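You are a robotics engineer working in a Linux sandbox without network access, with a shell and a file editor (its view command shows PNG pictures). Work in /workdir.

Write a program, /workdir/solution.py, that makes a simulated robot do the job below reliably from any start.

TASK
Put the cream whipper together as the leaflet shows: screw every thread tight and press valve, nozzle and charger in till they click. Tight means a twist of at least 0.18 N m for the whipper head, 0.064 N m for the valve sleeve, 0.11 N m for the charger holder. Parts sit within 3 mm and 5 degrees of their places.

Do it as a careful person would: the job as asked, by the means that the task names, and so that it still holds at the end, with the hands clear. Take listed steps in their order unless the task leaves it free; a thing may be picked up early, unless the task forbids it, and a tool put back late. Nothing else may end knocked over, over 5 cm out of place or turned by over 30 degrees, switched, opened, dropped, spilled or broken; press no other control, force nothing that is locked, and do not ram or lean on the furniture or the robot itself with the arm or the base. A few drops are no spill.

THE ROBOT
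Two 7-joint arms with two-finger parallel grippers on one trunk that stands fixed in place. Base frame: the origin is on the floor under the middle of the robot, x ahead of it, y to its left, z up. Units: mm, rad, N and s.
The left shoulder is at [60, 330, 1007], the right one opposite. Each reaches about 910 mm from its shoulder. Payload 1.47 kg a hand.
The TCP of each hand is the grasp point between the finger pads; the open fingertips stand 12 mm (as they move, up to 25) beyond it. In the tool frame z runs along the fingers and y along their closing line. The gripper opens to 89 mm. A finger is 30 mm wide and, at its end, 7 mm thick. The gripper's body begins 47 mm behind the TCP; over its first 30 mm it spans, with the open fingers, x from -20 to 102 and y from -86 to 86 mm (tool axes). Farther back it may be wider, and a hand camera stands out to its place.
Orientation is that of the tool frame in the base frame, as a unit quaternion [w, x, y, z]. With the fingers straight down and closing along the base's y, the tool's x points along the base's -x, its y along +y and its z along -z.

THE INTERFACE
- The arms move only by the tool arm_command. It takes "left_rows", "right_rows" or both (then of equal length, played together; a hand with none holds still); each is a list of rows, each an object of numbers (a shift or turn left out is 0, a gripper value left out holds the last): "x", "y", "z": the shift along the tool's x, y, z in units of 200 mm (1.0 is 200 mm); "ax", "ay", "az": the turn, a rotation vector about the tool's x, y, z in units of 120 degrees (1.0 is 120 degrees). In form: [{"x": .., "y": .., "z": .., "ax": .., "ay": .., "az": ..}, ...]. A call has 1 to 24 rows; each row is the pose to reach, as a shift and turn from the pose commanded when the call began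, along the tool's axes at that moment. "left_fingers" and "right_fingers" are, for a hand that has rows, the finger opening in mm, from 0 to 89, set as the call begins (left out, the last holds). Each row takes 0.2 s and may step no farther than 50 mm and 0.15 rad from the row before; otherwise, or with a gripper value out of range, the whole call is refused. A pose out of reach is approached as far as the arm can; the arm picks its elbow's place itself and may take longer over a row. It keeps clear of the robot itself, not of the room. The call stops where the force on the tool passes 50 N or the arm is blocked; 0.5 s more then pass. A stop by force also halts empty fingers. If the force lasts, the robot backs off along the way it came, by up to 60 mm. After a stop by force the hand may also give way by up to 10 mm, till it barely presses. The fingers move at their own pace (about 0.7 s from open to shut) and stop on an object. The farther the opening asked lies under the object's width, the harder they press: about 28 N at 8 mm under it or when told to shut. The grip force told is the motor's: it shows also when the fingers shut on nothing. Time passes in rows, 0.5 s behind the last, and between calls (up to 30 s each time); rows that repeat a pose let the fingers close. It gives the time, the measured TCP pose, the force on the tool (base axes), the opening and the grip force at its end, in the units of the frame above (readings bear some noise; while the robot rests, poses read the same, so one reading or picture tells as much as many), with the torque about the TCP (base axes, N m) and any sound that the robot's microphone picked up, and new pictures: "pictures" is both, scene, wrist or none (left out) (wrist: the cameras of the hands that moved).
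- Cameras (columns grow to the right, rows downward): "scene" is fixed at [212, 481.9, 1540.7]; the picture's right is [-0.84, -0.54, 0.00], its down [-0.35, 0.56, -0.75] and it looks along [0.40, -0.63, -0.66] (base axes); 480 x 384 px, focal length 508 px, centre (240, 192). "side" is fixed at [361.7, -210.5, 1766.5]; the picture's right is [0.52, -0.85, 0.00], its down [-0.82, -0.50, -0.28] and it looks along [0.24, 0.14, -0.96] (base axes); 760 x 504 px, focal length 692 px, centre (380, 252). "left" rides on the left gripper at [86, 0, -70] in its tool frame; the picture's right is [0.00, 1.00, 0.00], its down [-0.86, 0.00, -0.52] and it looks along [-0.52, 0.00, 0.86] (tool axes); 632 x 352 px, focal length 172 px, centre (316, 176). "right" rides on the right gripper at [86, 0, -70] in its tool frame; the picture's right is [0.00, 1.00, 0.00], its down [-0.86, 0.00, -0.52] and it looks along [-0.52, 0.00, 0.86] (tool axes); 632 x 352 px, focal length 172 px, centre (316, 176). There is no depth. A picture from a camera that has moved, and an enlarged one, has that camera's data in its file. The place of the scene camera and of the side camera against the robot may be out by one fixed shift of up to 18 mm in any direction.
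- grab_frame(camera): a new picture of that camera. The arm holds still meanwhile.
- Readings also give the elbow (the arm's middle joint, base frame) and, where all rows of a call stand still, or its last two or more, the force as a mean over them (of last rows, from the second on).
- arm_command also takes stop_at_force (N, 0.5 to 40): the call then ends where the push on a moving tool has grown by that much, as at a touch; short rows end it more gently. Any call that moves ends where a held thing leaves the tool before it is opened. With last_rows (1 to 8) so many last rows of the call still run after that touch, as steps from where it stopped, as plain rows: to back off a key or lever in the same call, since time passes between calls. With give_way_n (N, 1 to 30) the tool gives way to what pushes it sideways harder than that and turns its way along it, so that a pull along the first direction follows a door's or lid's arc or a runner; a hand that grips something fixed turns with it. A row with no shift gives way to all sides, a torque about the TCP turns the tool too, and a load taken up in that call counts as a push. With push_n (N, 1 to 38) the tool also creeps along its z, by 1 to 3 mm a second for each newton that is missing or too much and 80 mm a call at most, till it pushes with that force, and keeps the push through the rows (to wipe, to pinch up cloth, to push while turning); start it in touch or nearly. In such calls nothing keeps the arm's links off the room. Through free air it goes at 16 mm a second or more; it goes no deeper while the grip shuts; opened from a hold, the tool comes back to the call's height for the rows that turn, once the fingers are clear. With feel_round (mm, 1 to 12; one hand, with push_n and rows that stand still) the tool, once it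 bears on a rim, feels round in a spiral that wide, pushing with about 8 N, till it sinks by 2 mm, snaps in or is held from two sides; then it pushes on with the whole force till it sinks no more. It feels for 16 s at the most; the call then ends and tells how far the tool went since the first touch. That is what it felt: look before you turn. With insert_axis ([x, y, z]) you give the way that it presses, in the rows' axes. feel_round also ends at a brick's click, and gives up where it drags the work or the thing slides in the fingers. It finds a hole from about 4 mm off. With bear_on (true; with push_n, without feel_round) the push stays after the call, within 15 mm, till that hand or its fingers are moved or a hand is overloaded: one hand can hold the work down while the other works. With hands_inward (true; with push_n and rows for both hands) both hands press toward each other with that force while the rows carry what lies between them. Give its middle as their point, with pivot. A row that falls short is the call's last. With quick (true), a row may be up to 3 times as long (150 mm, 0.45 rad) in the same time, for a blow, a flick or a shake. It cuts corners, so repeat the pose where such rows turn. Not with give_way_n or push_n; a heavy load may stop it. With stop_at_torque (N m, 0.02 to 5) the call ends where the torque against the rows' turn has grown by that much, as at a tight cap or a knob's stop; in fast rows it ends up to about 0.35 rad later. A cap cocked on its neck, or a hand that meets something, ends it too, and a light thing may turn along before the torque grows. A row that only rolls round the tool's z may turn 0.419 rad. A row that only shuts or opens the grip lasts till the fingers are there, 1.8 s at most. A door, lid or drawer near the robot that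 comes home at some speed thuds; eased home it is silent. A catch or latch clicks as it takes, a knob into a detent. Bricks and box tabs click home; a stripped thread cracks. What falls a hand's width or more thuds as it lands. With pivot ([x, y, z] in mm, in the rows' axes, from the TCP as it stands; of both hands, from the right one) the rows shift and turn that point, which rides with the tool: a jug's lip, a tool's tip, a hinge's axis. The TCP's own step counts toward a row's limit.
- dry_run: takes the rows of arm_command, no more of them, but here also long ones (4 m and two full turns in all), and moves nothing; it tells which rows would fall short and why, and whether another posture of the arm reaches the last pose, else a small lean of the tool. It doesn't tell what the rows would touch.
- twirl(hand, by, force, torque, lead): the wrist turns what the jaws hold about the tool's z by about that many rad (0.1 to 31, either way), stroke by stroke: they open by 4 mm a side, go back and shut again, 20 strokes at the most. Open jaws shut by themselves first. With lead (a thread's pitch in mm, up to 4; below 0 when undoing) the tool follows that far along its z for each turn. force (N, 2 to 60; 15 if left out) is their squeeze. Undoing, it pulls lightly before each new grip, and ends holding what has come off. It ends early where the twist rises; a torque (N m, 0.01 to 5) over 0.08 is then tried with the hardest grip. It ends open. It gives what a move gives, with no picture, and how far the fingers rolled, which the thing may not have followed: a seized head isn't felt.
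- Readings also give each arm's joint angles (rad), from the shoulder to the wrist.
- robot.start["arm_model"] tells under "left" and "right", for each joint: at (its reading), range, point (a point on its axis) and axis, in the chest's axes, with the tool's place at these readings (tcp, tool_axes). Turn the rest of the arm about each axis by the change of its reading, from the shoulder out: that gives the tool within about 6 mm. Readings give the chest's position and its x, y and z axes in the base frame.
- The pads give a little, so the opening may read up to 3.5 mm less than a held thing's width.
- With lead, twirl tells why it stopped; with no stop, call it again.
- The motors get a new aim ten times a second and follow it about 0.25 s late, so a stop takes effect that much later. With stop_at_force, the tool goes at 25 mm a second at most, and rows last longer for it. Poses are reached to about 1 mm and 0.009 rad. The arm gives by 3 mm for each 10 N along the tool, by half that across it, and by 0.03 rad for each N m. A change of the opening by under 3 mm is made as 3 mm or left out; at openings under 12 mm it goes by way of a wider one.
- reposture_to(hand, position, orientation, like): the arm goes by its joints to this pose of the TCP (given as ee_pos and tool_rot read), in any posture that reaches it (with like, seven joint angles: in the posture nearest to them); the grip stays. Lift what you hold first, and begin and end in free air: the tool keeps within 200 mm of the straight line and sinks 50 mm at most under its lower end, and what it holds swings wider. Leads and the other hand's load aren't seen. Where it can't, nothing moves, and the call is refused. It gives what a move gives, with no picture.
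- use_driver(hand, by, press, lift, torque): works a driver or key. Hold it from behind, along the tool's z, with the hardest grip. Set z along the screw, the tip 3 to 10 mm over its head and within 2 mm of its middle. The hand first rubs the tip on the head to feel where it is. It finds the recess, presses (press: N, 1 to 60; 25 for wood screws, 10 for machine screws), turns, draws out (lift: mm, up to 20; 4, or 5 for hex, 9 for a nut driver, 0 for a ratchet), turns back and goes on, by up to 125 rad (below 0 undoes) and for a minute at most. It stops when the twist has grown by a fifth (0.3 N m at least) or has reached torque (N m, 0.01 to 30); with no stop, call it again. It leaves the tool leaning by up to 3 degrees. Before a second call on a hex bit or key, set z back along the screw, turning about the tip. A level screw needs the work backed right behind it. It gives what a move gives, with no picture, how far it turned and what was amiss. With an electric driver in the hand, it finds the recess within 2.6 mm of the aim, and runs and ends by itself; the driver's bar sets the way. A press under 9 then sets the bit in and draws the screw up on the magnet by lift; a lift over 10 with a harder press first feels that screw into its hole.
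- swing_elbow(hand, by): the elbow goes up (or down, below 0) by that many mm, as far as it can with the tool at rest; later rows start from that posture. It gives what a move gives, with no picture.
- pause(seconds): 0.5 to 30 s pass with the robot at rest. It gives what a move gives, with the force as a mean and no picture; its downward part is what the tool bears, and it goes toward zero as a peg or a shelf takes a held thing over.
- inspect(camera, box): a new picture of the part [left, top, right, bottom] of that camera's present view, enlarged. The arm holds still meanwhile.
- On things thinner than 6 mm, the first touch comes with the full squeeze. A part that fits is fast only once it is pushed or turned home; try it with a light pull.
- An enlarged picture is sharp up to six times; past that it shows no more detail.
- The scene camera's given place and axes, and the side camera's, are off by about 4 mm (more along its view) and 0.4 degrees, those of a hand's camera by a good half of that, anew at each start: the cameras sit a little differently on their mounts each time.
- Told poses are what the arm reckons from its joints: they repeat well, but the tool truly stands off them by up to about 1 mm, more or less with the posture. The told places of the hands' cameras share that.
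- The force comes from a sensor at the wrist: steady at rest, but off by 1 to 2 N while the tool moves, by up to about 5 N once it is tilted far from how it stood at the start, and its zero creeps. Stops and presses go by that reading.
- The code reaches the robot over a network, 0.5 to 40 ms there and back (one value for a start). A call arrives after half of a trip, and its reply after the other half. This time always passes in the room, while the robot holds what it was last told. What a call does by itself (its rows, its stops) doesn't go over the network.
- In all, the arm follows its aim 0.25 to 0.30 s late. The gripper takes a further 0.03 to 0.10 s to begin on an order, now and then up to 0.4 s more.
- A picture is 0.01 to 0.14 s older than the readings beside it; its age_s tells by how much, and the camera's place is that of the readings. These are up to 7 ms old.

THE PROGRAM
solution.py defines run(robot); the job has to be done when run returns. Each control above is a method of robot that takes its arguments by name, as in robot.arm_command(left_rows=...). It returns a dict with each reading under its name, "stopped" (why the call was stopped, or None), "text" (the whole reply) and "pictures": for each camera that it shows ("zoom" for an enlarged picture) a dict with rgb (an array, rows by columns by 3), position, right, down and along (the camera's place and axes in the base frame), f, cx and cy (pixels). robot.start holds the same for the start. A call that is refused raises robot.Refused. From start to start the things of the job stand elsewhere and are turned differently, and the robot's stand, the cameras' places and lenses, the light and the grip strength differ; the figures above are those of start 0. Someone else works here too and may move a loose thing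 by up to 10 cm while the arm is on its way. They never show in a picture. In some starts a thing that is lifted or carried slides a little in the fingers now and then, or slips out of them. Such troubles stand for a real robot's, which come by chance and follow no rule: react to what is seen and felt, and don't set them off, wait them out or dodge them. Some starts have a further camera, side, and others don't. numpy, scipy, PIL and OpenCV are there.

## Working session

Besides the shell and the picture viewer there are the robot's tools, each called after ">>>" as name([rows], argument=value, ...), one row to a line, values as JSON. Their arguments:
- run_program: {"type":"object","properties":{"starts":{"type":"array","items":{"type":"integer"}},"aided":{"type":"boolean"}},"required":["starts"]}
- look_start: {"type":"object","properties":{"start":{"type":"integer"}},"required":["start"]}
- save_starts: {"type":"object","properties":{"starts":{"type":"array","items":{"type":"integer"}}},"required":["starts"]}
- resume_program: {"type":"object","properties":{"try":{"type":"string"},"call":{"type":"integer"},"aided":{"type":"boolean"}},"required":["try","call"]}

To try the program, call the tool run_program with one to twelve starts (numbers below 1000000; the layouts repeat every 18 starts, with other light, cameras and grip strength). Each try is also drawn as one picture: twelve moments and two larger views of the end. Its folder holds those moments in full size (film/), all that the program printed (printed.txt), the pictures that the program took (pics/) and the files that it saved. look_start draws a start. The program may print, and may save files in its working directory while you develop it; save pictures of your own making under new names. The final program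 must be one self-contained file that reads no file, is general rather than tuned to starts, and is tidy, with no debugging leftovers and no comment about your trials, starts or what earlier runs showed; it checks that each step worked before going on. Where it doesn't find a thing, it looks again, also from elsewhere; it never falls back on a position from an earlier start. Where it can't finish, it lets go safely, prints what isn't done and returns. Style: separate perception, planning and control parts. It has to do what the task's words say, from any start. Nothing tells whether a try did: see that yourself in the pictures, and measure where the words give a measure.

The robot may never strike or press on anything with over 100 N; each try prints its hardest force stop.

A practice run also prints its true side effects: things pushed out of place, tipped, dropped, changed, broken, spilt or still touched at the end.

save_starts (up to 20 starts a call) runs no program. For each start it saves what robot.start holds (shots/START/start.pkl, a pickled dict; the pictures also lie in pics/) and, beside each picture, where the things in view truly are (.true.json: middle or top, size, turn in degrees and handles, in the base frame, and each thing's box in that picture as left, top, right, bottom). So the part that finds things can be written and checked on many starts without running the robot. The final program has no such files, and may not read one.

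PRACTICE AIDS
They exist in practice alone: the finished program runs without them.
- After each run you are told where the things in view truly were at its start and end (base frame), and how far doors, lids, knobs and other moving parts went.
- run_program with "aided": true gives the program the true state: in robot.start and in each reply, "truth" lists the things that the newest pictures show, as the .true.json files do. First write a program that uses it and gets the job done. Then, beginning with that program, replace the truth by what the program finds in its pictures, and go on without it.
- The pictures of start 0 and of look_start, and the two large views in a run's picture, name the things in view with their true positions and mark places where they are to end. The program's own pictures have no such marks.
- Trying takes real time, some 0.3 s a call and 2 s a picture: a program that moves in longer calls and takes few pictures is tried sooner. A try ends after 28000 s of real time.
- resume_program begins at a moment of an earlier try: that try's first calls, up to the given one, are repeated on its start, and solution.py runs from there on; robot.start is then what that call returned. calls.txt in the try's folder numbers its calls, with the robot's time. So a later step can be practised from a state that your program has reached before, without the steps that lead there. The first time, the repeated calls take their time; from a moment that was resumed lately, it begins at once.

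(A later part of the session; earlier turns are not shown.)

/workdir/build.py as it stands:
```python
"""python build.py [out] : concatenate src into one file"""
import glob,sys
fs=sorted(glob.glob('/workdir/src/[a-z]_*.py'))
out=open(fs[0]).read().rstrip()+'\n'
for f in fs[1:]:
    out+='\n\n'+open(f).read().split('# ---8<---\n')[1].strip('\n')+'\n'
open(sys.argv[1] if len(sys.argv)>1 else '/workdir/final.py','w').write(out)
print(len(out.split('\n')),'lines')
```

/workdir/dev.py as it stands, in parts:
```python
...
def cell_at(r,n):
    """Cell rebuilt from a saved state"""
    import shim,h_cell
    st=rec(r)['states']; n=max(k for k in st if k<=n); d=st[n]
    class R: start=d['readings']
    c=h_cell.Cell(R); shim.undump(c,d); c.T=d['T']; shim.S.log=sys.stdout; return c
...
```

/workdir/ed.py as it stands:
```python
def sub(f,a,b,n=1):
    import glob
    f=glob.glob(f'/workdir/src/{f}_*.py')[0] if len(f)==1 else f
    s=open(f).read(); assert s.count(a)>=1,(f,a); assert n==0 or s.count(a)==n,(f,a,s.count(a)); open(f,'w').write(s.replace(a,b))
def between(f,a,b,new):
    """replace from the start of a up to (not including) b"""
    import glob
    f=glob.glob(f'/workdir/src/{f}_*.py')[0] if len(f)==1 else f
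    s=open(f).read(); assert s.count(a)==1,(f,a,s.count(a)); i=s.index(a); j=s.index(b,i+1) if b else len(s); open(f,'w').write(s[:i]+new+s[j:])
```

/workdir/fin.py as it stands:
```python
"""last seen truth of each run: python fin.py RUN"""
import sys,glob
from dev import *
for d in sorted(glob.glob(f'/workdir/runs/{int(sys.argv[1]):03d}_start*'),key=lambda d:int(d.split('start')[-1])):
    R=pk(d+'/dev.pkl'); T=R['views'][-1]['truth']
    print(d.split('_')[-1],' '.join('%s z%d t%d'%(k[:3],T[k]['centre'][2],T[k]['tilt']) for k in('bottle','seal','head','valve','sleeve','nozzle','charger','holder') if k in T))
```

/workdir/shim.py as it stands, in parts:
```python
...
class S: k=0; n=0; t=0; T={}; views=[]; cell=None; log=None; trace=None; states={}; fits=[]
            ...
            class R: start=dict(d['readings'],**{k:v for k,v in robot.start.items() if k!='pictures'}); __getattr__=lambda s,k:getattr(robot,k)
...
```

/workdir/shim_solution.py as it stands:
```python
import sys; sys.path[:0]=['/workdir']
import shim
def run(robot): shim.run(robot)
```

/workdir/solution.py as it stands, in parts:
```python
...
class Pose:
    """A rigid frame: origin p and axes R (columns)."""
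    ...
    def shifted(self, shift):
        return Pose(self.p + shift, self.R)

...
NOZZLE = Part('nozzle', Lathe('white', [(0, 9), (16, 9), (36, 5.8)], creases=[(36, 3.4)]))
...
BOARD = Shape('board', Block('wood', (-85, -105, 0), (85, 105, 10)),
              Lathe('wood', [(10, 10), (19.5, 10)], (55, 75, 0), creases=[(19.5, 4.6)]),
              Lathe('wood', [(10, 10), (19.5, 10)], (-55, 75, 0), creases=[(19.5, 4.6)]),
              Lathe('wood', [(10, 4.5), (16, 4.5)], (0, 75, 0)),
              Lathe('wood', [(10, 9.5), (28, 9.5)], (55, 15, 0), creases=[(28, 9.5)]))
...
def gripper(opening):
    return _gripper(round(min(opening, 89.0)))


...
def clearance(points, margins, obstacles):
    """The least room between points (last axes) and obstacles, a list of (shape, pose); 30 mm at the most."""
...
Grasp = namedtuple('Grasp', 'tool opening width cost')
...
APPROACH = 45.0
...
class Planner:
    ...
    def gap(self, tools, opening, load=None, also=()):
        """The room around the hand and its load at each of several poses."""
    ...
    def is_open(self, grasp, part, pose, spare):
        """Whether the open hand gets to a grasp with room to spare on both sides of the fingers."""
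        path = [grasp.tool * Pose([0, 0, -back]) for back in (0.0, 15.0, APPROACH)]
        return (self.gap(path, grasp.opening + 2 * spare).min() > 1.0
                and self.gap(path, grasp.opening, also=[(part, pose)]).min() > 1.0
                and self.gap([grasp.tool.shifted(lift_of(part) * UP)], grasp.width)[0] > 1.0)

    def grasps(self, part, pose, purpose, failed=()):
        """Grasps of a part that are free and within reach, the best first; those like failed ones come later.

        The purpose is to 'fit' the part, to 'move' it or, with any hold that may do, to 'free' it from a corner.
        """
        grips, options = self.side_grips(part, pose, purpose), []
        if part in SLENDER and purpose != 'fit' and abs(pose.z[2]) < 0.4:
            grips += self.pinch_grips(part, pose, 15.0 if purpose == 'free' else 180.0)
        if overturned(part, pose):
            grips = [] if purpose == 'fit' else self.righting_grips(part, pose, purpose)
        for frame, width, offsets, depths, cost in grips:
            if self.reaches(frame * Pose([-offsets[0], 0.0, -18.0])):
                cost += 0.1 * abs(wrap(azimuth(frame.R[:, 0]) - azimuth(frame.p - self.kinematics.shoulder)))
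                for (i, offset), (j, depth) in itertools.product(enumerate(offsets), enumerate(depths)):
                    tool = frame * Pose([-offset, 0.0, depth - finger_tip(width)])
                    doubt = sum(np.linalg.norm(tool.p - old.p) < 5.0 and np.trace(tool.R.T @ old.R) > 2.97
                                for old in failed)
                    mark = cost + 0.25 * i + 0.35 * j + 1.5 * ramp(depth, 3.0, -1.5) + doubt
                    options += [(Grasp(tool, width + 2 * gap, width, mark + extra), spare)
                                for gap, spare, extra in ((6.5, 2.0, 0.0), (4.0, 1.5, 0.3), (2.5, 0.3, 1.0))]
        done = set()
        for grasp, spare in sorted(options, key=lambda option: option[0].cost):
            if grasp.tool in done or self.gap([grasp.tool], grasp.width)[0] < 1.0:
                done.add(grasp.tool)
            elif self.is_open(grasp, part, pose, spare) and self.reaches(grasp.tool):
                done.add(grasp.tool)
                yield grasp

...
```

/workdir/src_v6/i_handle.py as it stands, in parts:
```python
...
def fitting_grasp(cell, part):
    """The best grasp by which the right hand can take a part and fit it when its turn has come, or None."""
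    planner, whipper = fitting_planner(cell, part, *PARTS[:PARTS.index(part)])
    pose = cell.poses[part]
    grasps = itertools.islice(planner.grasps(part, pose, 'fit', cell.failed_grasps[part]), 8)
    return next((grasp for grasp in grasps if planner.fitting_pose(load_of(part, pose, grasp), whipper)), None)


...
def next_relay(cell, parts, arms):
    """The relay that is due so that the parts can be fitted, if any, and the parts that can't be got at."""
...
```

View /workdir/view/a.png

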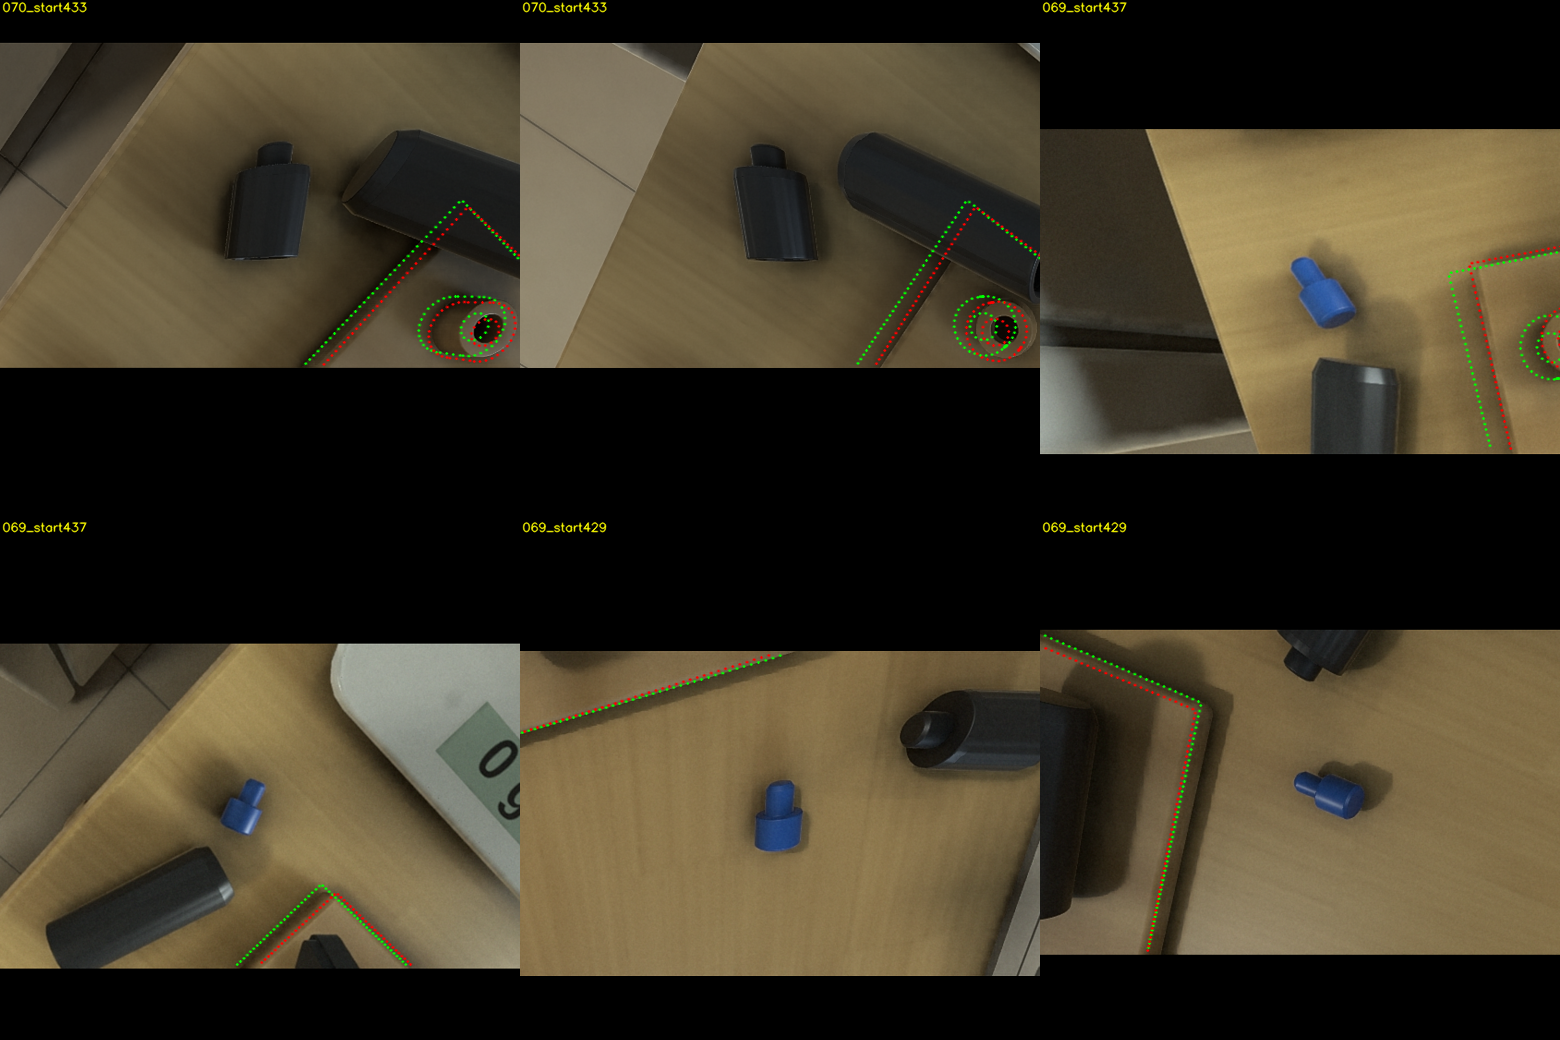

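```bash
cd /workdir && cat > e.py <<'EOF'
from ed import *
sub('f','''        """Whether the open hand gets to a grasp with room to spare on both sides of the fingers."""
        path = [grasp.tool * Pose([0, 0, -back]) for back in (0.0, 15.0, APPROACH)]
        return (self.gap(path, grasp.opening + 2 * spare).min() > 1.0
''','''        """Whether the open hand gets to a grasp with room to spare all round the fingers."""
        path = [grasp.tool * Pose([0, 0, -back]) for back in (0.0, 15.0, APPROACH)]
        astray = [grasp.tool.shifted(side * grasp.tool.R[:, 0] * [1, 1, 0]) for side in (-spare, spare)]
        return (self.gap(path + astray, grasp.opening + 2 * spare).min() > 1.0
''')
EOF
python e.py && cat > t.py <<'EOF'
from dev import *
import shim,time
from i_handle import *
r='070_start439'
c=cell_at(r,128); T=Pose([595,175,780.])
for b in (T,T.shifted([1.5,0,0]),T.shifted([-1.5,0,0])):
    c.board=b
    t=time.time(); g=fitting_grasp(c,NOZZLE); p,stuck=next_relay(c,[NOZZLE],[c.right,c.left])
    def show(g):
        if g is None: return None
        h=gripper(g.opening); return g.tool.p.round(1),round(g.cost,2),round(g.opening),round(float(clearance(g.tool(h.skin),h.margins,[(BOARD,T)])),1)
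    print(b.p,'fit',show(g),'relay',p and (p.arm.side,show(p.grasp)),stuck,round(time.time()-t,1))
EOF
python t.py; python build.py solution_v7.py; cp solution_v7.py solution.py; python unused.py; cp shim_solution.py solution.py
```

```text
[595. 175. 780.] fit None relay ('right', (array([487.3, 203.1, 807.8]), np.float64(1.65), 23, 1.6)) [] 1.9
[596.5 175.  780. ] fit None relay ('right', (array([488. , 198.1, 807.7]), np.float64(1.4), 23, 1.0)) [] 1.7
[593.5 175.  780. ] fit None relay ('right', (array([483.9, 185.6, 809.7]), np.float64(1.84), 49, 6.9)) [] 1.6
2513 lines
unused def __mul__
unused def __call__
unused var curves eye
long lines []
[]
```

```bash
cd /workdir && cat > e.py <<'EOF'
from ed import *
sub('f','''Grasp(tool, width + 2 * gap, width, mark + extra), spare)''','''Grasp(tool, width + 2 * gap, width, mark + extra * (1 + len(failed))), spare)''')
sub('f','''the best first; those like failed ones come later.

        The purpose is to 'fit' the part, to 'move' it or, with any hold that may do, to 'free' it from a corner.
''','''the best first.

        The purpose is to 'fit' the part, to 'move' it or, with any hold that may do, to 'free' it from a corner.
        After failures, grasps like the failed ones and those with little room to spare come later.
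''')
EOF
python e.py && python build.py solution_v7.py; cp solution_v7.py solution.py; python unused.py; cp shim_solution.py solution.py; cat sm.sh; python -c "print([(s,s%18) for s in (439,426,445,419,401,305,446,447,448,449,450,451)])"
```

```text
2514 lines
unused def __mul__
unused def __call__
unused var curves eye
long lines []
[]
#!/bin/bash
# summary of a batch
cd /workdir; r=$(printf %03d $1)
python fin.py $1 | grep -v "bot z84[78] t0 sea z913 t0 hea z920 t0 val z941 t[01] sle z946 t0 noz z97[45] t[012] cha z96[34] t[012] hol z966 t0"
grep -E ">> (Setback|While|Not)|heard (thud|crack|pop)|lower False|PRESS|CRASH|BUTTER" runs/${r}_start*/log.txt | grep -v injected | sed "s/runs.${r}_start//; s/.log.txt: *[0-9]*//; s/>> Setback: //; s/stopped in row [0-9]* (\(.\).* hand): the held thing left the tool/slip \1/; s/BUTTER \([a-z]*\).*/B:\1/; s/in \[.*//" | cut -c1-90 | awk '{s=$1; $1=""; if(s!=p){printf "\n%s:",s; p=s}; printf "%s", $0}'; echo
[(439, 7), (426, 12), (445, 13), (419, 5), (401, 5), (305, 17), (446, 14), (447, 15), (448, 16), (449, 17), (450, 0), (451, 1)]
```

>>> run_program(starts=[439,426,419,401,457,442,443,444,446,447,448,449], aided=true)

```text
start 439: the program ran to its end; ended at 1016 s after 625 calls; force stops 0; side effects: none; picture: runs/071_start439/film.png
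truly, at the start (base frame, mm): whipper bottle middle [625.0, -49.0, 847.0], turned -75.0 degrees; red seal middle [621.0, 66.0, 793.0], turned -4.0 degrees; whipper head middle [509.0, -66.0, 800.0], turned 162.0 degrees; blue valve middle [738.0, 184.0, 787.0], turned -56.0 degrees; valve sleeve middle [461.0, 224.0, 791.0], turned 8.0 degrees; star nozzle middle [491.0, 189.0, 788.0], turned -150.0 degrees; cream charger middle [546.0, 267.0, 799.0], turned -105.0 degrees; charger holder middle [702.0, 275.0, 793.0], turned -15.0 degrees; whipper parts board middle [595.0, 175.0, 794.0], turned -90.0 degrees
truly, at the end (base frame, mm): whipper bottle middle [576.0, -336.0, 847.0], turned -75.0 degrees; red seal middle [575.0, -335.0, 913.0], turned -61.0 degrees; whipper head middle [584.0, -337.0, 920.0], turned -97.0 degrees; blue valve middle [577.0, -320.0, 941.0], turned 118.0 degrees; valve sleeve middle [577.0, -320.0, 946.0], turned 72.0 degrees; star nozzle middle [577.0, -320.0, 974.0], turned -76.0 degrees; cream charger middle [574.0, -351.0, 964.0], turned -85.0 degrees; charger holder middle [574.0, -350.0, 966.0], turned -49.0 degrees
truly, parts that move: kitchen scale tare button slides from 0 (shut) to 2 (open) mm: -0 at the start, -0 to -0 on the way, -0 at the end; blender speed dial turns from 0 (shut) to 135 (open) degrees: 0 at the start, 0 to 0 on the way, 0 at the end

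start 426: the program ran to its end; ended at 1027 s after 622 calls; force stops 0; side effects: none; picture: runs/071_start426/film.png
truly, at the start (base frame, mm): whipper bottle middle [686.0, -60.0, 847.0], turned -110.0 degrees; red seal middle [570.0, 338.0, 785.0], turned 171.0 degrees; whipper head middle [552.0, 10.0, 800.0], turned 54.0 degrees; blue valve middle [650.0, 47.0, 787.0], turned 90.0 degrees; valve sleeve middle [518.0, 96.0, 791.0], turned 93.0 degrees; star nozzle middle [520.0, 231.0, 788.0], turned -133.0 degrees; cream charger middle [731.0, 292.0, 796.0], turned -35.0 degrees; charger holder middle [519.0, 191.0, 793.0], turned 43.0 degrees
truly, at the end (base frame, mm): whipper bottle middle [626.0, -290.0, 847.0], turned -115.0 degrees; red seal middle [626.0, -290.0, 913.0], turned 90.0 degrees; whipper head middle [634.0, -291.0, 920.0], turned -100.0 degrees; blue valve middle [629.0, -274.0, 941.0], turned -106.0 degrees; valve sleeve middle [629.0, -274.0, 946.0], turned -87.0 degrees; star nozzle middle [629.0, -274.0, 974.0], turned 17.0 degrees; cream charger middle [623.0, -304.0, 963.0], turned -90.0 degrees; charger holder middle [623.0, -304.0, 966.0], turned -85.0 degrees
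truly, parts that move: kitchen scale tare button slides from 0 (shut) to 2 (open) mm: -0 at the start, -0 to -0 on the way, -0 at the end; blender speed dial turns from 0 (shut) to 135 (open) degrees: 0 at the start, 0 to 0 on the way, 0 at the end

start 419: the program ran to its end; ended at 1176 s after 710 calls; force stops 0; side effects: none; picture: runs/071_start419/film.png
truly, at the start (base frame, mm): whipper bottle middle [597.0, -176.0, 847.0], turned -92.0 degrees; red seal middle [518.0, -201.0, 785.0], turned -20.0 degrees; whipper head middle [630.0, 11.0, 810.0], turned -134.0 degrees; blue valve middle [631.0, 234.0, 787.0], turned 110.0 degrees; valve sleeve middle [523.0, -108.0, 791.0], turned -73.0 degrees; star nozzle middle [444.0, 79.0, 788.0], turned -178.0 degrees; cream charger middle [674.0, -72.0, 789.0], turned 147.0 degrees; charger holder middle [570.0, 236.0, 794.0], turned 71.0 degrees; whipper parts board middle [545.0, 75.0, 794.0], turned -90.0 degrees
truly, at the end (base frame, mm): whipper bottle middle [524.0, -368.0, 847.0], turned -92.0 degrees; red seal middle [524.0, -368.0, 913.0], turned -33.0 degrees; whipper head middle [533.0, -370.0, 920.0], turned -101.0 degrees; blue valve middle [527.0, -353.0, 941.0], turned 45.0 degrees; valve sleeve middle [527.0, -353.0, 946.0], turned -101.0 degrees; star nozzle middle [527.0, -353.0, 974.0], turned -125.0 degrees; cream charger middle [522.0, -383.0, 964.0], turned -116.0 degrees; charger holder middle [522.0, -383.0, 966.0], turned 111.0 degrees
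truly, parts that move: kitchen scale tare button slides from 0 (shut) to 2 (open) mm: -0 at the start, -0 to -0 on the way, -0 at the end; blender speed dial turns from 0 (shut) to 135 (open) degrees: 0 at the start, 0 to 0 on the way, 0 at the end; pulse button slides from 0 (shut) to 3 (open) mm: -0 at the start, -0 to -0 on the way, -0 at the end

start 401: the program ran to its end; ended at 951 s after 589 calls; force stops 0; side effects: none; picture: runs/071_start401/film.png
truly, at the start (base frame, mm): whipper bottle middle [597.0, -176.0, 847.0], turned -92.0 degrees; red seal middle [518.0, -201.0, 785.0], turned -20.0 degrees; whipper head middle [630.0, 11.0, 810.0], turned -134.0 degrees; blue valve middle [631.0, 234.0, 787.0], turned 110.0 degrees; valve sleeve middle [523.0, -108.0, 791.0], turned -73.0 degrees; star nozzle middle [444.0, 79.0, 788.0], turned -178.0 degrees; cream charger middle [674.0, -72.0, 789.0], turned 147.0 degrees; charger holder middle [570.0, 236.0, 794.0], turned 71.0 degrees; whipper parts board middle [545.0, 75.0, 794.0], turned -90.0 degrees; kitchen scale tare button middle [704.0, 115.0, 799.0], slid to -0.0 (shut 0.0, open 2.0)
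truly, at the end (base frame, mm): whipper bottle middle [528.0, -366.0, 847.0], turned -94.0 degrees; red seal middle [528.0, -366.0, 913.0], turned -35.0 degrees; whipper head middle [536.0, -368.0, 920.0], turned -100.0 degrees; blue valve middle [531.0, -351.0, 941.0], turned 155.0 degrees; valve sleeve middle [531.0, -351.0, 946.0], turned -102.0 degrees; star nozzle middle [531.0, -351.0, 974.0], turned -125.0 degrees; cream charger middle [525.0, -381.0, 964.0], turned -113.0 degrees; charger holder middle [525.0, -381.0, 966.0], turned 133.0 degrees
truly, parts that move: kitchen scale tare button slides from 0 (shut) to 2 (open) mm: -0 at the start, -0 to -0 on the way, -0 at the end; blender speed dial turns from 0 (shut) to 135 (open) degrees: 0 at the start, 0 to 0 on the way, 0 at the end; pulse button slides from 0 (shut) to 3 (open) mm: -0 at the start, -0 to -0 on the way, -0 at the end

start 457: the program ran to its end; ended at 1002 s after 609 calls; force stops 0; side effects: none; picture: runs/071_start457/film.png
truly, at the start (base frame, mm): whipper bottle middle [625.0, -49.0, 847.0], turned -75.0 degrees; red seal middle [621.0, 66.0, 793.0], turned -4.0 degrees; whipper head middle [509.0, -66.0, 800.0], turned 162.0 degrees; blue valve middle [738.0, 184.0, 787.0], turned -56.0 degrees; valve sleeve middle [461.0, 224.0, 791.0], turned 8.0 degrees; star nozzle middle [491.0, 189.0, 788.0], turned -150.0 degrees; cream charger middle [546.0, 267.0, 799.0], turned -105.0 degrees; charger holder middle [702.0, 275.0, 793.0], turned -15.0 degrees; whipper parts board middle [595.0, 175.0, 794.0], turned -90.0 degrees
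truly, at the end (base frame, mm): whipper bottle middle [576.0, -335.0, 847.0], turned -75.0 degrees; red seal middle [576.0, -335.0, 913.0], turned -55.0 degrees; whipper head middle [585.0, -336.0, 920.0], turned -97.0 degrees; blue valve middle [578.0, -319.0, 941.0], turned 119.0 degrees; valve sleeve middle [578.0, -319.0, 946.0], turned 50.0 degrees; star nozzle middle [578.0, -319.0, 974.0], turned -72.0 degrees; cream charger middle [574.0, -349.0, 964.0], turned -85.0 degrees; charger holder middle [574.0, -349.0, 966.0], turned -52.0 degrees
truly, parts that move: kitchen scale tare button slides from 0 (shut) to 2 (open) mm: -0 at the start, -0 to -0 on the way, -0 at the end; blender speed dial turns from 0 (shut) to 135 (open) degrees: 0 at the start, 0 to 0 on the way, 0 at the end

start 442: the program ran to its end; ended at 1074 s after 663 calls; force stops 0; side effects: none; picture: runs/071_start442/film.png
truly, at the start (base frame, mm): whipper bottle middle [637.0, -69.0, 847.0], turned -90.0 degrees; red seal middle [640.0, -179.0, 785.0], turned -103.0 degrees; whipper head middle [622.0, 53.0, 800.0], turned 63.0 degrees; blue valve middle [514.0, 3.0, 787.0], turned 81.0 degrees; valve sleeve middle [459.0, 268.0, 791.0], turned -157.0 degrees; star nozzle middle [515.0, 76.0, 788.0], turned -116.0 degrees; cream charger middle [619.0, 322.0, 789.0], turned 84.0 degrees; charger holder middle [705.0, -53.0, 793.0], turned -167.0 degrees; whipper parts board middle [598.0, 192.0, 794.0], turned -96.0 degrees
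truly, at the end (base frame, mm): whipper bottle middle [576.0, -334.0, 847.0], turned -96.0 degrees; red seal middle [577.0, -335.0, 913.0], turned 136.0 degrees; whipper head middle [585.0, -336.0, 920.0], turned -101.0 degrees; blue valve middle [579.0, -319.0, 941.0], turned -91.0 degrees; valve sleeve middle [579.0, -319.0, 946.0], turned -112.0 degrees; star nozzle middle [579.0, -319.0, 974.0], turned -79.0 degrees; cream charger middle [573.0, -349.0, 964.0], turned 66.0 degrees; charger holder middle [573.0, -349.0, 966.0], turned -104.0 degrees
truly, parts that move: kitchen scale tare button slides from 0 (shut) to 2 (open) mm: -0 at the start, -0 to -0 on the way, -0 at the end; blender speed dial turns from 0 (shut) to 135 (open) degrees: 0 at the start, 0 to 0 on the way, 0 at the end

start 443: the program ran to its end; ended at 1014 s after 640 calls; force stops 0; side effects: none; picture: runs/071_start443/film.png
truly, at the start (base frame, mm): whipper bottle middle [616.0, -86.0, 847.0], turned -90.0 degrees; red seal middle [484.0, 4.0, 785.0], turned -174.0 degrees; whipper head middle [663.0, 24.0, 800.0], turned 75.0 degrees; blue valve middle [587.0, 139.0, 797.0], turned 175.0 degrees; valve sleeve middle [604.0, 320.0, 791.0], turned -144.0 degrees; star nozzle middle [661.0, 335.0, 788.0], turned 136.0 degrees; cream charger middle [545.0, 201.0, 799.0], turned -93.0 degrees; charger holder middle [633.0, 92.0, 803.0], turned 33.0 degrees
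truly, at the end (base frame, mm): whipper bottle middle [578.0, -336.0, 847.0], turned -96.0 degrees; red seal middle [579.0, -337.0, 913.0], turned -171.0 degrees; whipper head middle [587.0, -338.0, 920.0], turned -102.0 degrees; blue valve middle [582.0, -320.0, 941.0], turned -68.0 degrees; valve sleeve middle [582.0, -320.0, 946.0], turned -145.0 degrees; star nozzle middle [581.0, -321.0, 974.0], turned -77.0 degrees; cream charger middle [575.0, -350.0, 964.0], turned -101.0 degrees; charger holder middle [575.0, -350.0, 966.0], turned -90.0 degrees
truly, parts that move: kitchen scale tare button slides from 0 (shut) to 2 (open) mm: -0 at the start, -0 to -0 on the way, -0 at the end; blender speed dial turns from 0 (shut) to 135 (open) degrees: 0 at the start, 0 to 0 on the way, 0 at the end

start 444: the program ran to its end; ended at 1092 s after 656 calls; force stops 0; side effects: none; picture: runs/071_start444/film.png
truly, at the start (base frame, mm): whipper bottle middle [686.0, -60.0, 847.0], turned -110.0 degrees; red seal middle [570.0, 338.0, 785.0], turned 171.0 degrees; whipper head middle [552.0, 10.0, 800.0], turned 54.0 degrees; blue valve middle [650.0, 47.0, 787.0], turned 90.0 degrees; valve sleeve middle [518.0, 96.0, 791.0], turned 93.0 degrees; star nozzle middle [520.0, 231.0, 788.0], turned -133.0 degrees; cream charger middle [731.0, 292.0, 796.0], turned -35.0 degrees; charger holder middle [519.0, 191.0, 793.0], turned 43.0 degrees; whipper parts board middle [639.0, 188.0, 794.0], turned -88.0 degrees
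truly, at the end (base frame, mm): whipper bottle middle [629.0, -292.0, 847.0], turned -115.0 degrees; red seal middle [629.0, -291.0, 913.0], turned 79.0 degrees; whipper head middle [638.0, -294.0, 920.0], turned -102.0 degrees; blue valve middle [633.0, -276.0, 941.0], turned -89.0 degrees; valve sleeve middle [633.0, -276.0, 946.0], turned -131.0 degrees; star nozzle middle [633.0, -276.0, 974.0], turned 11.0 degrees; cream charger middle [626.0, -306.0, 964.0], turned -92.0 degrees; charger holder middle [626.0, -306.0, 966.0], turned -141.0 degrees
truly, parts that move: kitchen scale tare button slides from 0 (shut) to 2 (open) mm: -0 at the start, -0 to -0 on the way, -0 at the end; blender speed dial turns from 0 (shut) to 135 (open) degrees: 0 at the start, 0 to 0 on the way, 0 at the end; pulse button slides from 0 (shut) to 3 (open) mm: -0 at the start, -0 to -0 on the way, -0 at the end

start 446: the program ran to its end; ended at 1104 s after 674 calls; force stops 0; side effects: none; picture: runs/071_start446/film.png
truly, at the start (base frame, mm): whipper bottle middle [661.0, -143.0, 847.0], turned -82.0 degrees; red seal middle [741.0, -31.0, 785.0], turned -120.0 degrees; whipper head middle [647.0, 96.0, 810.0], turned -36.0 degrees; blue valve middle [519.0, -7.0, 787.0], turned 120.0 degrees; valve sleeve middle [610.0, -76.0, 791.0], turned 98.0 degrees; star nozzle middle [726.0, 137.0, 799.0], turned 128.0 degrees; cream charger middle [606.0, 298.0, 789.0], turned 111.0 degrees; charger holder middle [524.0, 36.0, 793.0], turned 47.0 degrees
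truly, at the end (base frame, mm): whipper bottle middle [625.0, -291.0, 847.0], turned -82.0 degrees; red seal middle [625.0, -291.0, 913.0], turned -97.0 degrees; whipper head middle [633.0, -288.0, 920.0], turned -72.0 degrees; blue valve middle [620.0, -275.0, 941.0], turned -96.0 degrees; valve sleeve middle [620.0, -275.0, 946.0], turned -81.0 degrees; star nozzle middle [620.0, -275.0, 974.0], turned 74.0 degrees; cream charger middle [629.0, -304.0, 964.0], turned -107.0 degrees; charger holder middle [629.0, -304.0, 966.0], turned -95.0 degrees
truly, parts that move: kitchen scale tare button slides from 0 (shut) to 2 (open) mm: -0 at the start, -0 to -0 on the way, -0 at the end; blender speed dial turns from 0 (shut) to 135 (open) degrees: 0 at the start, 0 to 0 on the way, 0 at the end

start 447: the program ran to its end; ended at 941 s after 601 calls; force stops 0; side effects: none; picture: runs/071_start447/film.png
truly, at the start (base frame, mm): whipper bottle middle [658.0, -165.0, 847.0], turned -74.0 degrees; red seal middle [557.0, -202.0, 785.0], turned 78.0 degrees; whipper head middle [514.0, -58.0, 800.0], turned 81.0 degrees; blue valve middle [676.0, -86.0, 787.0], turned 116.0 degrees; valve sleeve middle [721.0, -65.0, 791.0], turned 73.0 degrees; star nozzle middle [480.0, 21.0, 788.0], turned -178.0 degrees; cream charger middle [477.0, 102.0, 789.0], turned 48.0 degrees; charger holder middle [467.0, 197.0, 793.0], turned -86.0 degrees; whipper parts board middle [595.0, 75.0, 794.0], turned -90.0 degrees
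truly, at the end (base frame, mm): whipper bottle middle [579.0, -335.0, 847.0], turned -74.0 degrees; red seal middle [579.0, -335.0, 913.0], turned 52.0 degrees; whipper head middle [587.0, -336.0, 920.0], turned -97.0 degrees; blue valve middle [580.0, -319.0, 941.0], turned -83.0 degrees; valve sleeve middle [580.0, -319.0, 946.0], turned -54.0 degrees; star nozzle middle [580.0, -319.0, 974.0], turned -108.0 degrees; cream charger middle [577.0, -350.0, 963.0], turned -38.0 degrees; charger holder middle [577.0, -349.0, 966.0], turned -108.0 degrees
truly, parts that move: kitchen scale tare button slides from 0 (shut) to 2 (open) mm: -0 at the start, -0 to -0 on the way, -0 at the end; blender speed dial turns from 0 (shut) to 135 (open) degrees: 0 at the start, 0 to 0 on the way, 0 at the end

start 448: the program ran to its end; ended at 1168 s after 693 calls; force stops 0; side effects: none; picture: runs/071_start448/film.png
truly, at the start (base frame, mm): whipper bottle middle [710.0, -231.0, 847.0], turned -81.0 degrees; red seal middle [552.0, 184.0, 785.0], turned -18.0 degrees; whipper head middle [597.0, -152.0, 800.0], turned -4.0 degrees; blue valve middle [582.0, 10.0, 797.0], turned 81.0 degrees; valve sleeve middle [652.0, -39.0, 801.0], turned -2.0 degrees; star nozzle middle [509.0, 20.0, 788.0], turned -177.0 degrees; cream charger middle [614.0, 168.0, 789.0], turned 79.0 degrees; charger holder middle [513.0, -26.0, 793.0], turned 155.0 degrees
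truly, at the end (base frame, mm): whipper bottle middle [631.0, -289.0, 847.0], turned -81.0 degrees; red seal middle [631.0, -288.0, 913.0], turned -37.0 degrees; whipper head middle [639.0, -286.0, 920.0], turned -73.0 degrees; blue valve middle [626.0, -274.0, 941.0], turned -30.0 degrees; valve sleeve middle [626.0, -274.0, 946.0], turned -72.0 degrees; star nozzle middle [626.0, -274.0, 974.0], turned -63.0 degrees; cream charger middle [635.0, -303.0, 964.0], turned -77.0 degrees; charger holder middle [635.0, -303.0, 966.0], turned -72.0 degrees
truly, parts that move: kitchen scale tare button slides from 0 (shut) to 2 (open) mm: -0 at the start, -0 to -0 on the way, -0 at the end; blender speed dial turns from 0 (shut) to 135 (open) degrees: 0 at the start, 0 to 0 on the way, 0 at the end

start 449: the program ran to its end; ended at 983 s after 626 calls; force stops 0; side effects: none; picture: runs/071_start449/film.png
truly, at the start (base frame, mm): whipper bottle middle [646.0, -125.0, 847.0], turned -110.0 degrees; red seal middle [504.0, -60.0, 785.0], turned 132.0 degrees; whipper head middle [657.0, 260.0, 800.0], turned 28.0 degrees; blue valve middle [497.0, 254.0, 787.0], turned 69.0 degrees; valve sleeve middle [717.0, 5.0, 791.0], turned -164.0 degrees; star nozzle middle [571.0, -46.0, 788.0], turned 53.0 degrees; cream charger middle [558.0, -120.0, 789.0], turned -145.0 degrees; charger holder middle [502.0, 71.0, 799.0], turned 147.0 degrees; whipper parts board middle [608.0, 107.0, 794.0], turned -86.0 degrees
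truly, at the end (base frame, mm): whipper bottle middle [576.0, -337.0, 847.0], turned -119.0 degrees; red seal middle [576.0, -336.0, 913.0], turned 127.0 degrees; whipper head middle [584.0, -339.0, 920.0], turned -107.0 degrees; blue valve middle [580.0, -322.0, 941.0], turned -140.0 degrees; valve sleeve middle [580.0, -322.0, 946.0], turned -80.0 degrees; star nozzle middle [580.0, -322.0, 974.0], turned -84.0 degrees; cream charger middle [571.0, -351.0, 964.0], turned -106.0 degrees; charger holder middle [571.0, -351.0, 966.0], turned -96.0 degrees
truly, parts that move: kitchen scale tare button slides from 0 (shut) to 2 (open) mm: -0 at the start, -0 to -0 on the way, -0 at the end; blender speed dial turns from 0 (shut) to 135 (open) degrees: 0 at the start, 0 to 0 on the way, 0 at the end
```

```bash
cd /workdir && cp solution_v7.py solution.py && ./sm.sh 71; tail -qn1 runs/071_*/printed.txt | sort | uniq -c
```

```text
401: #95 the fingers did not close on the valve.
419: #72 slip r. #331 the valve has moved. #393 slip r. #410 slip r. #420 the valve has moved. #441 slip r.
439: #515 there is no free way for the hand.
442: #206 slip r.
444: #498 PRESS square #548 the holder has moved.
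446: #79 the fingers met something on their way to the head. #353 the fingers met something on their way to the valve.
448: #237 the head cannot be fitted as it is held. #338 slip r. #403 slip r.
```

```bash
cd /workdir && p(){ awk -v a=$2 -v b=$3 '{n=substr($2,2)+0; if(n>=a&&n<=b)print}' runs/071_start$1/log.txt | cut -c1-150; awk -v a=$4 -v b=$3 '{n=$1+0; if(n>=a&&n<=b)print}' runs/071_start$1/trace.txt | cut -c1-170; echo; }; p 446 66 100 76; p 446 340 372 350;  p 401 84 112 200; p 439 500 525 508; p 448 222 262 300
```

```text
   78 #66   holds w42.7 f28.2
   78 #66 PUT [ 626.  -290.   847.5]
   87 #70 -
   92 #74   see head at [645.5  97.8 810. ] tilt0 az-36 ERR[-1.5  1.8  0. ] t0 dyaw0 s1.00 [72, 74]
   92 #74 PICK right head cost0.5 open69 lean8
   97 #77   confirm head at [646.1  97.3 810. ] tilt0 az-37 ERR[-0.9  1.3  0. ] t0 dyaw-1
  102 #79 >> Setback: the fingers met something on their way to the head.
  104 #80 -
  107 #84   see seal at [739.8 -29.  785. ] tilt0 az-0 ERR[-1.2  2.  -0. ] t0 s1.00 [82, 84]
  107 #84 -
  112 #88   see valve at [517.5  -7.2 786.7] tilt90 az31 ERR[-1.5 -0.2 -0.3] t90 s1.02 [86, 88]
  112 #88 -
  114 #92   see holder at [523.2  38.2 793.3] tilt90 az-43 ERR[-0.8  2.2  0.3] t90 s1.09 [90, 92]
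  114 #92 -
  120 #96   see nozzle at [724.4 137.9 799. ] tilt90 az127 ERR[-1.6  0.9  0. ] t90 s1.04 [94, 96]
  120 #96 -
  125 #100   see head at [646.   97.3 810. ] tilt0 az-36 ERR[-1.   1.3 -0. ] t0 dyaw-0 s1.03 [98, 100]
  125 #100 PICK right head cost0.5 open69 lean7
76 96.9 r arm_c take_route<travel<pick p[634.9  87.8 865. ] b35 l7 dq0.11 F[ 0.2  0.2 -0.5] Tz-0.010 w69.3/0.1   
78 98.7 r arm_c go<pick<relay p[636.2  86.7 855.4] b33 l7 dq0.12 F[0.2 0.2 0.6] Tz-0.010 w69.3/0.2   
79 101.8 r arm_c touch<pick<relay p[639.1  89.7 818.3] b33 l7 dq0.11 F[ 0.   0.3 -0.3] Tz-0.010 w69.3/0.0   
80 103.7 r arm_c go<get_clear<recover p[634.6  86.6 868.5] b33 l7 dq0.11 F[-0.1  0.1 -0.5] Tz-0.020 w69.3/0.0   
81 104.9 r arm_c take_route<travel<examine p[593.    8.7 858.5] b24 l17 dq0.18 F[0.4 0.2 0.1] Tz-0.010 w69.3/0.1   
83 107.2 r arm_c take_route<travel<examine p[ 731.6 -140.6  866.5] b24 l17 dq0.16 F[0.2 0.1 0.6] Tz-0.010 w69.3/0.0   
85 110.1 r arm_c take_route<travel<examine p[ 531.4 -119.   868.5] b35 l17 dq0.09 F[ 0.3 -0.4  0.2] Tz0.010 w69.3/0.1   
87 111.7 r arm_c take_route<travel<examine p[365.1   0.1 861.6] b35 l17 dq0.11 F[ 0.2  0.5 -0.1] Tz-0.030 w69.3/0.1   
89 112.9 r arm_c take_route<travel<examine p[371.4  36.7 867.5] b39 l17 dq0.14 F[0.6 0.4 0.4] Tz0.000 w69.3/0.1   
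91 114.5 r arm_c take_route<travel<examine p[543.8 -73.3 875.5] b39 l17 dq0.02 F[0.  0.1 0.3] Tz-0.010 w69.3/0.2   
93 117.8 r arm_c take_route<travel<examine p[738.5  27.2 881.2] b35 l17 dq0.04 F[0.  0.2 0.4] Tz-0.010 w69.3/0.1   
95 120.1 r arm_c take_route<travel<examine p[573.7 145.2 872.7] b35 l17 dq0.07 F[0.3 0.4 0. ] Tz-0.020 w69.3/0.1   
97 123.1 r arm_c take_route<travel<examine p[489.3  97.6 878.3] b36 l17 dq0.08 F[ 0.  -0.2  0.2] Tz-0.010 w69.3/0.0   
99 125.4 r arm_c take_route<travel<examine p[654.4 -19.3 886.3] b36 l17 dq0.08 F[ 0.2 -0.1  0.2] Tz0.010 w69.3/0.0   

  538 #343   see head at [ 632.5 -287.3  918.7] tilt3 az-71 ERR[-0.5  0.7 -1.3] t0 dyaw-0 s0.97 [341, 343]
  538 #343   whipper s0.34 bottle at [ 624.8 -290.7  847.5] tilt0 az0 ERR[-0.2  0.3 -0.5] t0
  538 #343 >> The head is fitted.
  538 #343 -
  545 #347   see valve at [596.3 -12.1 786.8] tilt90 az-47 ERR[ 0.3 -0.1 -0.2] t90 s1.04 [345, 347]
  545 #347 PICK right valve cost0.1 open27 lean0
  553 #351   confirm valve at [596.3 -12.1 786.8] tilt90 az-47 ERR[ 0.3 -0.1 -0.2] t90
  556 #353 >> Setback: the fingers met something on their way to the valve.
  556 #353 -
  564 #358   see sleeve at [609.  -74.5 787.7] tilt89 az-172 ERR[-1.   1.5 -3.3] t90 s1.05 [355, 358]
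  564 #358 -
  570 #362   see nozzle at [639.6 -27.2 788.9] tilt90 az-38 ERR[-0.4 -0.2  0.9] t90 s0.96 [360, 362]
  573 #366   see nozzle at [639.  -27.8 788.9] tilt90 az-37 ERR[-1.  -0.8  0.9] t90 s0.92 [364, 366]
  573 #366 -
  578 #370   see valve at [595.5 -11.5 786.8] tilt90 az-46 ERR[-0.5  0.5 -0.2] t90 s1.02 [368, 370]
350 552.8 r repos reposture<straighten<travel p[608.  -23.7 851.6] b-47 l0 dq0.00 F[-0.2  0.4  0. ] Tz-0.010 w25.9/0.0   
352 553.8 r arm_c go<pick<fit_next p[607.2 -24.3 843.6] b-47 l0 dq0.00 F[-0.5  0.9 -0.2] Tz0.000 w25.9/0.0   
353 556.3 r arm_c touch<pick<fit_next p[607.1 -23.9 821.1] b-47 l0 dq0.00 F[0.  0.9 0.9] Tz0.000 w25.9/0.0  the force on the tool changed by as much as was asked  
354 558.6 r arm_c take_route<travel<examine p[536.3  46.9 874.5] b-27 l17 dq0.28 F[-0.9  0.   0.4] Tz0.000 w25.9/0.1   
356 562.7 r arm_c take_route<travel<examine p[ 628.4 -203.   989.7] b77 l17 dq0.59 F[0.4 0.9 0.7] Tz0.010 w25.9/0.0   
357 564.1 r repos reposture<straighten<travel p[ 628.5 -203.4  989.5] b77 l17 dq0.01 F[0.1 1.2 0.7] Tz0.000 w25.9/0.0   
359 568.2 r arm_c take_route<travel<examine p[620.2 -84.5 895. ] b-25 l0 dq0.20 F[ 0.1  0.4 -0.2] Tz-0.010 w25.9/0.1   
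361 570.5 r arm_c take_route<travel<examine p[604.2  39.2 872.9] b26 l17 dq0.03 F[0.5 0.5 0.3] Tz-0.030 w25.9/0.1   
363 571.7 r arm_c take_route<travel<examine p[563.4  37.6 872.6] b28 l18 dq0.02 F[0.3 0.  0. ] Tz0.000 w25.9/0.0   
365 573.2 r arm_c take_route<travel<examine p[ 588.  -111.7  913. ] b28 l0 dq0.04 F[ 0.1  0.7 -0.1] Tz-0.010 w25.9/0.1   
367 575.7 r arm_c take_route<travel<examine p[543.1 -25.6 910.1] b-21 l0 dq0.14 F[-0.1  0.7  0. ] Tz-0.010 w25.9/0.1   
369 577.7 r arm_c take_route<travel<examine p[495.7  35.1 892.8] b31 l0 dq0.04 F[ 0.3  0.5 -0.2] Tz0.000 w25.9/0.1   
371 579.1 r arm_c take_route<travel<examine p[494.8  37.3 893.2] b31 l0 dq0.04 F[-0.2  0.5  0.3] Tz-0.010 w25.9/0.1   

  109 #87   see valve at [631.1 234.  786.7] tilt90 az-160 ERR[ 0.1 -0.  -0.3] t90 s0.95 [85, 87]
  109 #87 PICK left valve cost0.1 open27 lean0
  113 #90   confirm valve at [631.2 233.8 786.7] tilt90 az-159 ERR[ 0.2 -0.2 -0.3] t90
  120 #95 >> Setback: the fingers did not close on the valve.
  122 #96 -
  135 #104   see valve at [652.3 184.5 786.8] tilt90 az-174 ERR[ 0.3 -0.5 -0.2] t90 s0.99 [102, 104]
  139 #108   see valve at [652.6 184.8 786.8] tilt90 az-174 ERR[ 0.6 -0.2 -0.2] t90 s0.96 [106, 108]
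  139 #108 -

  810 #500   inhand s0.94 charger at [ 565.8 -438.7  988. ] tilt0 az84 ERR[ 0.8  2.3 -1. ] t0 moved [-0.2  0.   0.4] 0.1deg 500
  819 #503   heard snap in ['push', 'lower', 'put_on']
  819 #503   lower True off [ 0.2  0.6 -1.8]
  821 #505 -
  831 #511   whipper s0.61 head at [ 584.8 -334.8  920.1] tilt0 az-96 ERR[-0.2  1.2  0.1] t0 dyaw0
  831 #511   see charger at [ 574.3 -348.9  963.5] tilt2 az85 ERR[ 0.3  1.1 -0.5] t2 s1.00 [508, 511]
  831 #511   whipper s0.61 head at [ 584.8 -334.9  920.2] tilt0 az-96 ERR[-0.2  1.1  0.2] t0 dyaw0
  831 #511 >> The charger is fitted.
  831 #511 -
  839 #515   route None 6s [ 568.9 -143.1  956.2] [516.2 -51.1 871.9]
  839 #515 >> Setback: there is no free way for the hand.
  839 #515 -
  852 #521   see holder at [ 585.1 -134.9  793.4] tilt90 az-0 ERR[ 0.1  1.1 -0.6] t90 s0.83 [517, 519, 521]
  852 #521 PICK right holder cost0.0 open40 lean0
  855 #524   confirm holder at [ 585.  -134.8  793.4] tilt90 az-0 ERR[ 0.   1.2 -0.6] t90
509 829.9 r arm_c take_route<travel<examine p[ 491.4 -243.6 1042.8] b-2 l17 dq0.40 F[0.5 0.4 0.5] Tz-0.030 w30.4/0.0   
510 831.1 r repos reposture<straighten<travel p[ 491.8 -243.5 1042.8] b-2 l17 dq0.01 F[0.5 0.6 0.1] Tz-0.020 w30.4/0.1   
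512 835.3 r arm_c take_route<travel<examine p[ 519.3 -177.3  997.3] b72 l17 dq0.21 F[0.7 0.7 0. ] Tz0.010 w30.4/0.0   
514 838.9 r arm_c take_route<travel<examine p[ 568.6 -142.9  956.2] b-31 l0 dq0.19 F[0.7 0.6 0.3] Tz0.000 w30.4/0.2   
516 846.4 r arm_c take_route<travel<examine p[ 574.3 -123.1  911.5] b-31 l0 dq0.17 F[0.8 0.3 0.1] Tz0.000 w30.4/0.0   
518 850.0 r arm_c take_route<travel<examine p[ 519.  -177.1  997.7] b72 l17 dq0.11 F[0.5 0.7 0. ] Tz0.010 w30.4/0.1   
520 852.3 r arm_c take_route<travel<examine p[ 495.9 -109.7  916.5] b21 l0 dq0.03 F[0.6 0.8 0.3] Tz-0.010 w30.4/0.1   
522 854.0 r arm_c grip<spread<pick p[ 494.9 -109.8  916.6] b21 l0 dq0.03 F[0.6 0.6 0. ] Tz0.000 w39.2/0.0   
523 855.2 r arm_c take_route<travel<pick p[ 592.9 -134.9  852.8] b-0 l0 dq0.10 F[0.7 0.6 0.6] Tz-0.010 w39.6/0.1   
525 856.2 r arm_c go<pick<fit_next p[ 592.3 -135.   844.4] b-0 l0 dq0.10 F[0.5 0.4 0.4] Tz0.000 w39.2/0.1   

  348 #222   see seal at [ 629.2 -288.2  913.1] tilt4 az-19 ERR[-0.8 -0.2  0.1] t0 s0.99 [220, 222]
  348 #222   whipper s0.59 bottle at [ 629.  -288.9  847.5] tilt0 az0 ERR[-0.   0.1 -0.5] t0
  348 #222 >> The seal is fitted.
  348 #222 -
  360 #227   see head at [ 703.  -203.1  800. ] tilt0 az-44 ERR[-1.   0.9 -0. ] t0 dyaw2 s1.00 [224, 227]
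  360 #227 PICK right head cost0.4 open69 lean0
  367 #230   confirm head at [ 703.5 -203.5  800. ] tilt0 az-46 ERR[-0.5  0.5 -0. ] t0 dyaw-0
  374 #234   holds w56.4 f27.3
  380 #236   whipper s0.79 bottle at [ 629.5 -288.1  847.5] tilt0 az0 ERR[ 0.5  0.9 -0.5] t0
  380 #237   inhand s0.68 head at [ 582.5 -311.7  953.8] tilt0 az-47 ERR[-0.5  0.3 -0.2] t0 dyaw-1 moved [-0.3 -0.1  0.2] 0.4deg 237
  380 #237 >> Setback: the head cannot be fitted as it is held.
  380 #237 PUT [ 637.5 -470.   794. ]
  393 #241 -
  398 #246   see head at [ 646.2 -470.6  801. ] tilt3 az-90 ERR[-0.8  0.4  1. ] t0 dyaw0 s0.91 [244, 246]
  398 #246 PICK right head cost0.2 open69 lean3
  406 #250   confirm head at [ 646.9 -470.1  800. ] tilt0 az-89 ERR[-0.1  0.9  0. ] t0 dyaw1
  412 #254   holds w55.9 f26.9
  415 #256   whipper s0.78 bottle at [ 629.5 -288.1  847.5] tilt0 az0 ERR[ 0.5  0.9 -0.5] t0
  415 #257   inhand s0.68 head at [ 589.5 -320.5  953.9] tilt1 az-61 ERR[-0.5  0.5 -0.1] t0 dyaw1 moved [-0.1 -0.1  0.1] 0.5deg 257
  423 #259   lower True off [ 0.1 -0.5  9.2]
  426 #261 -
```

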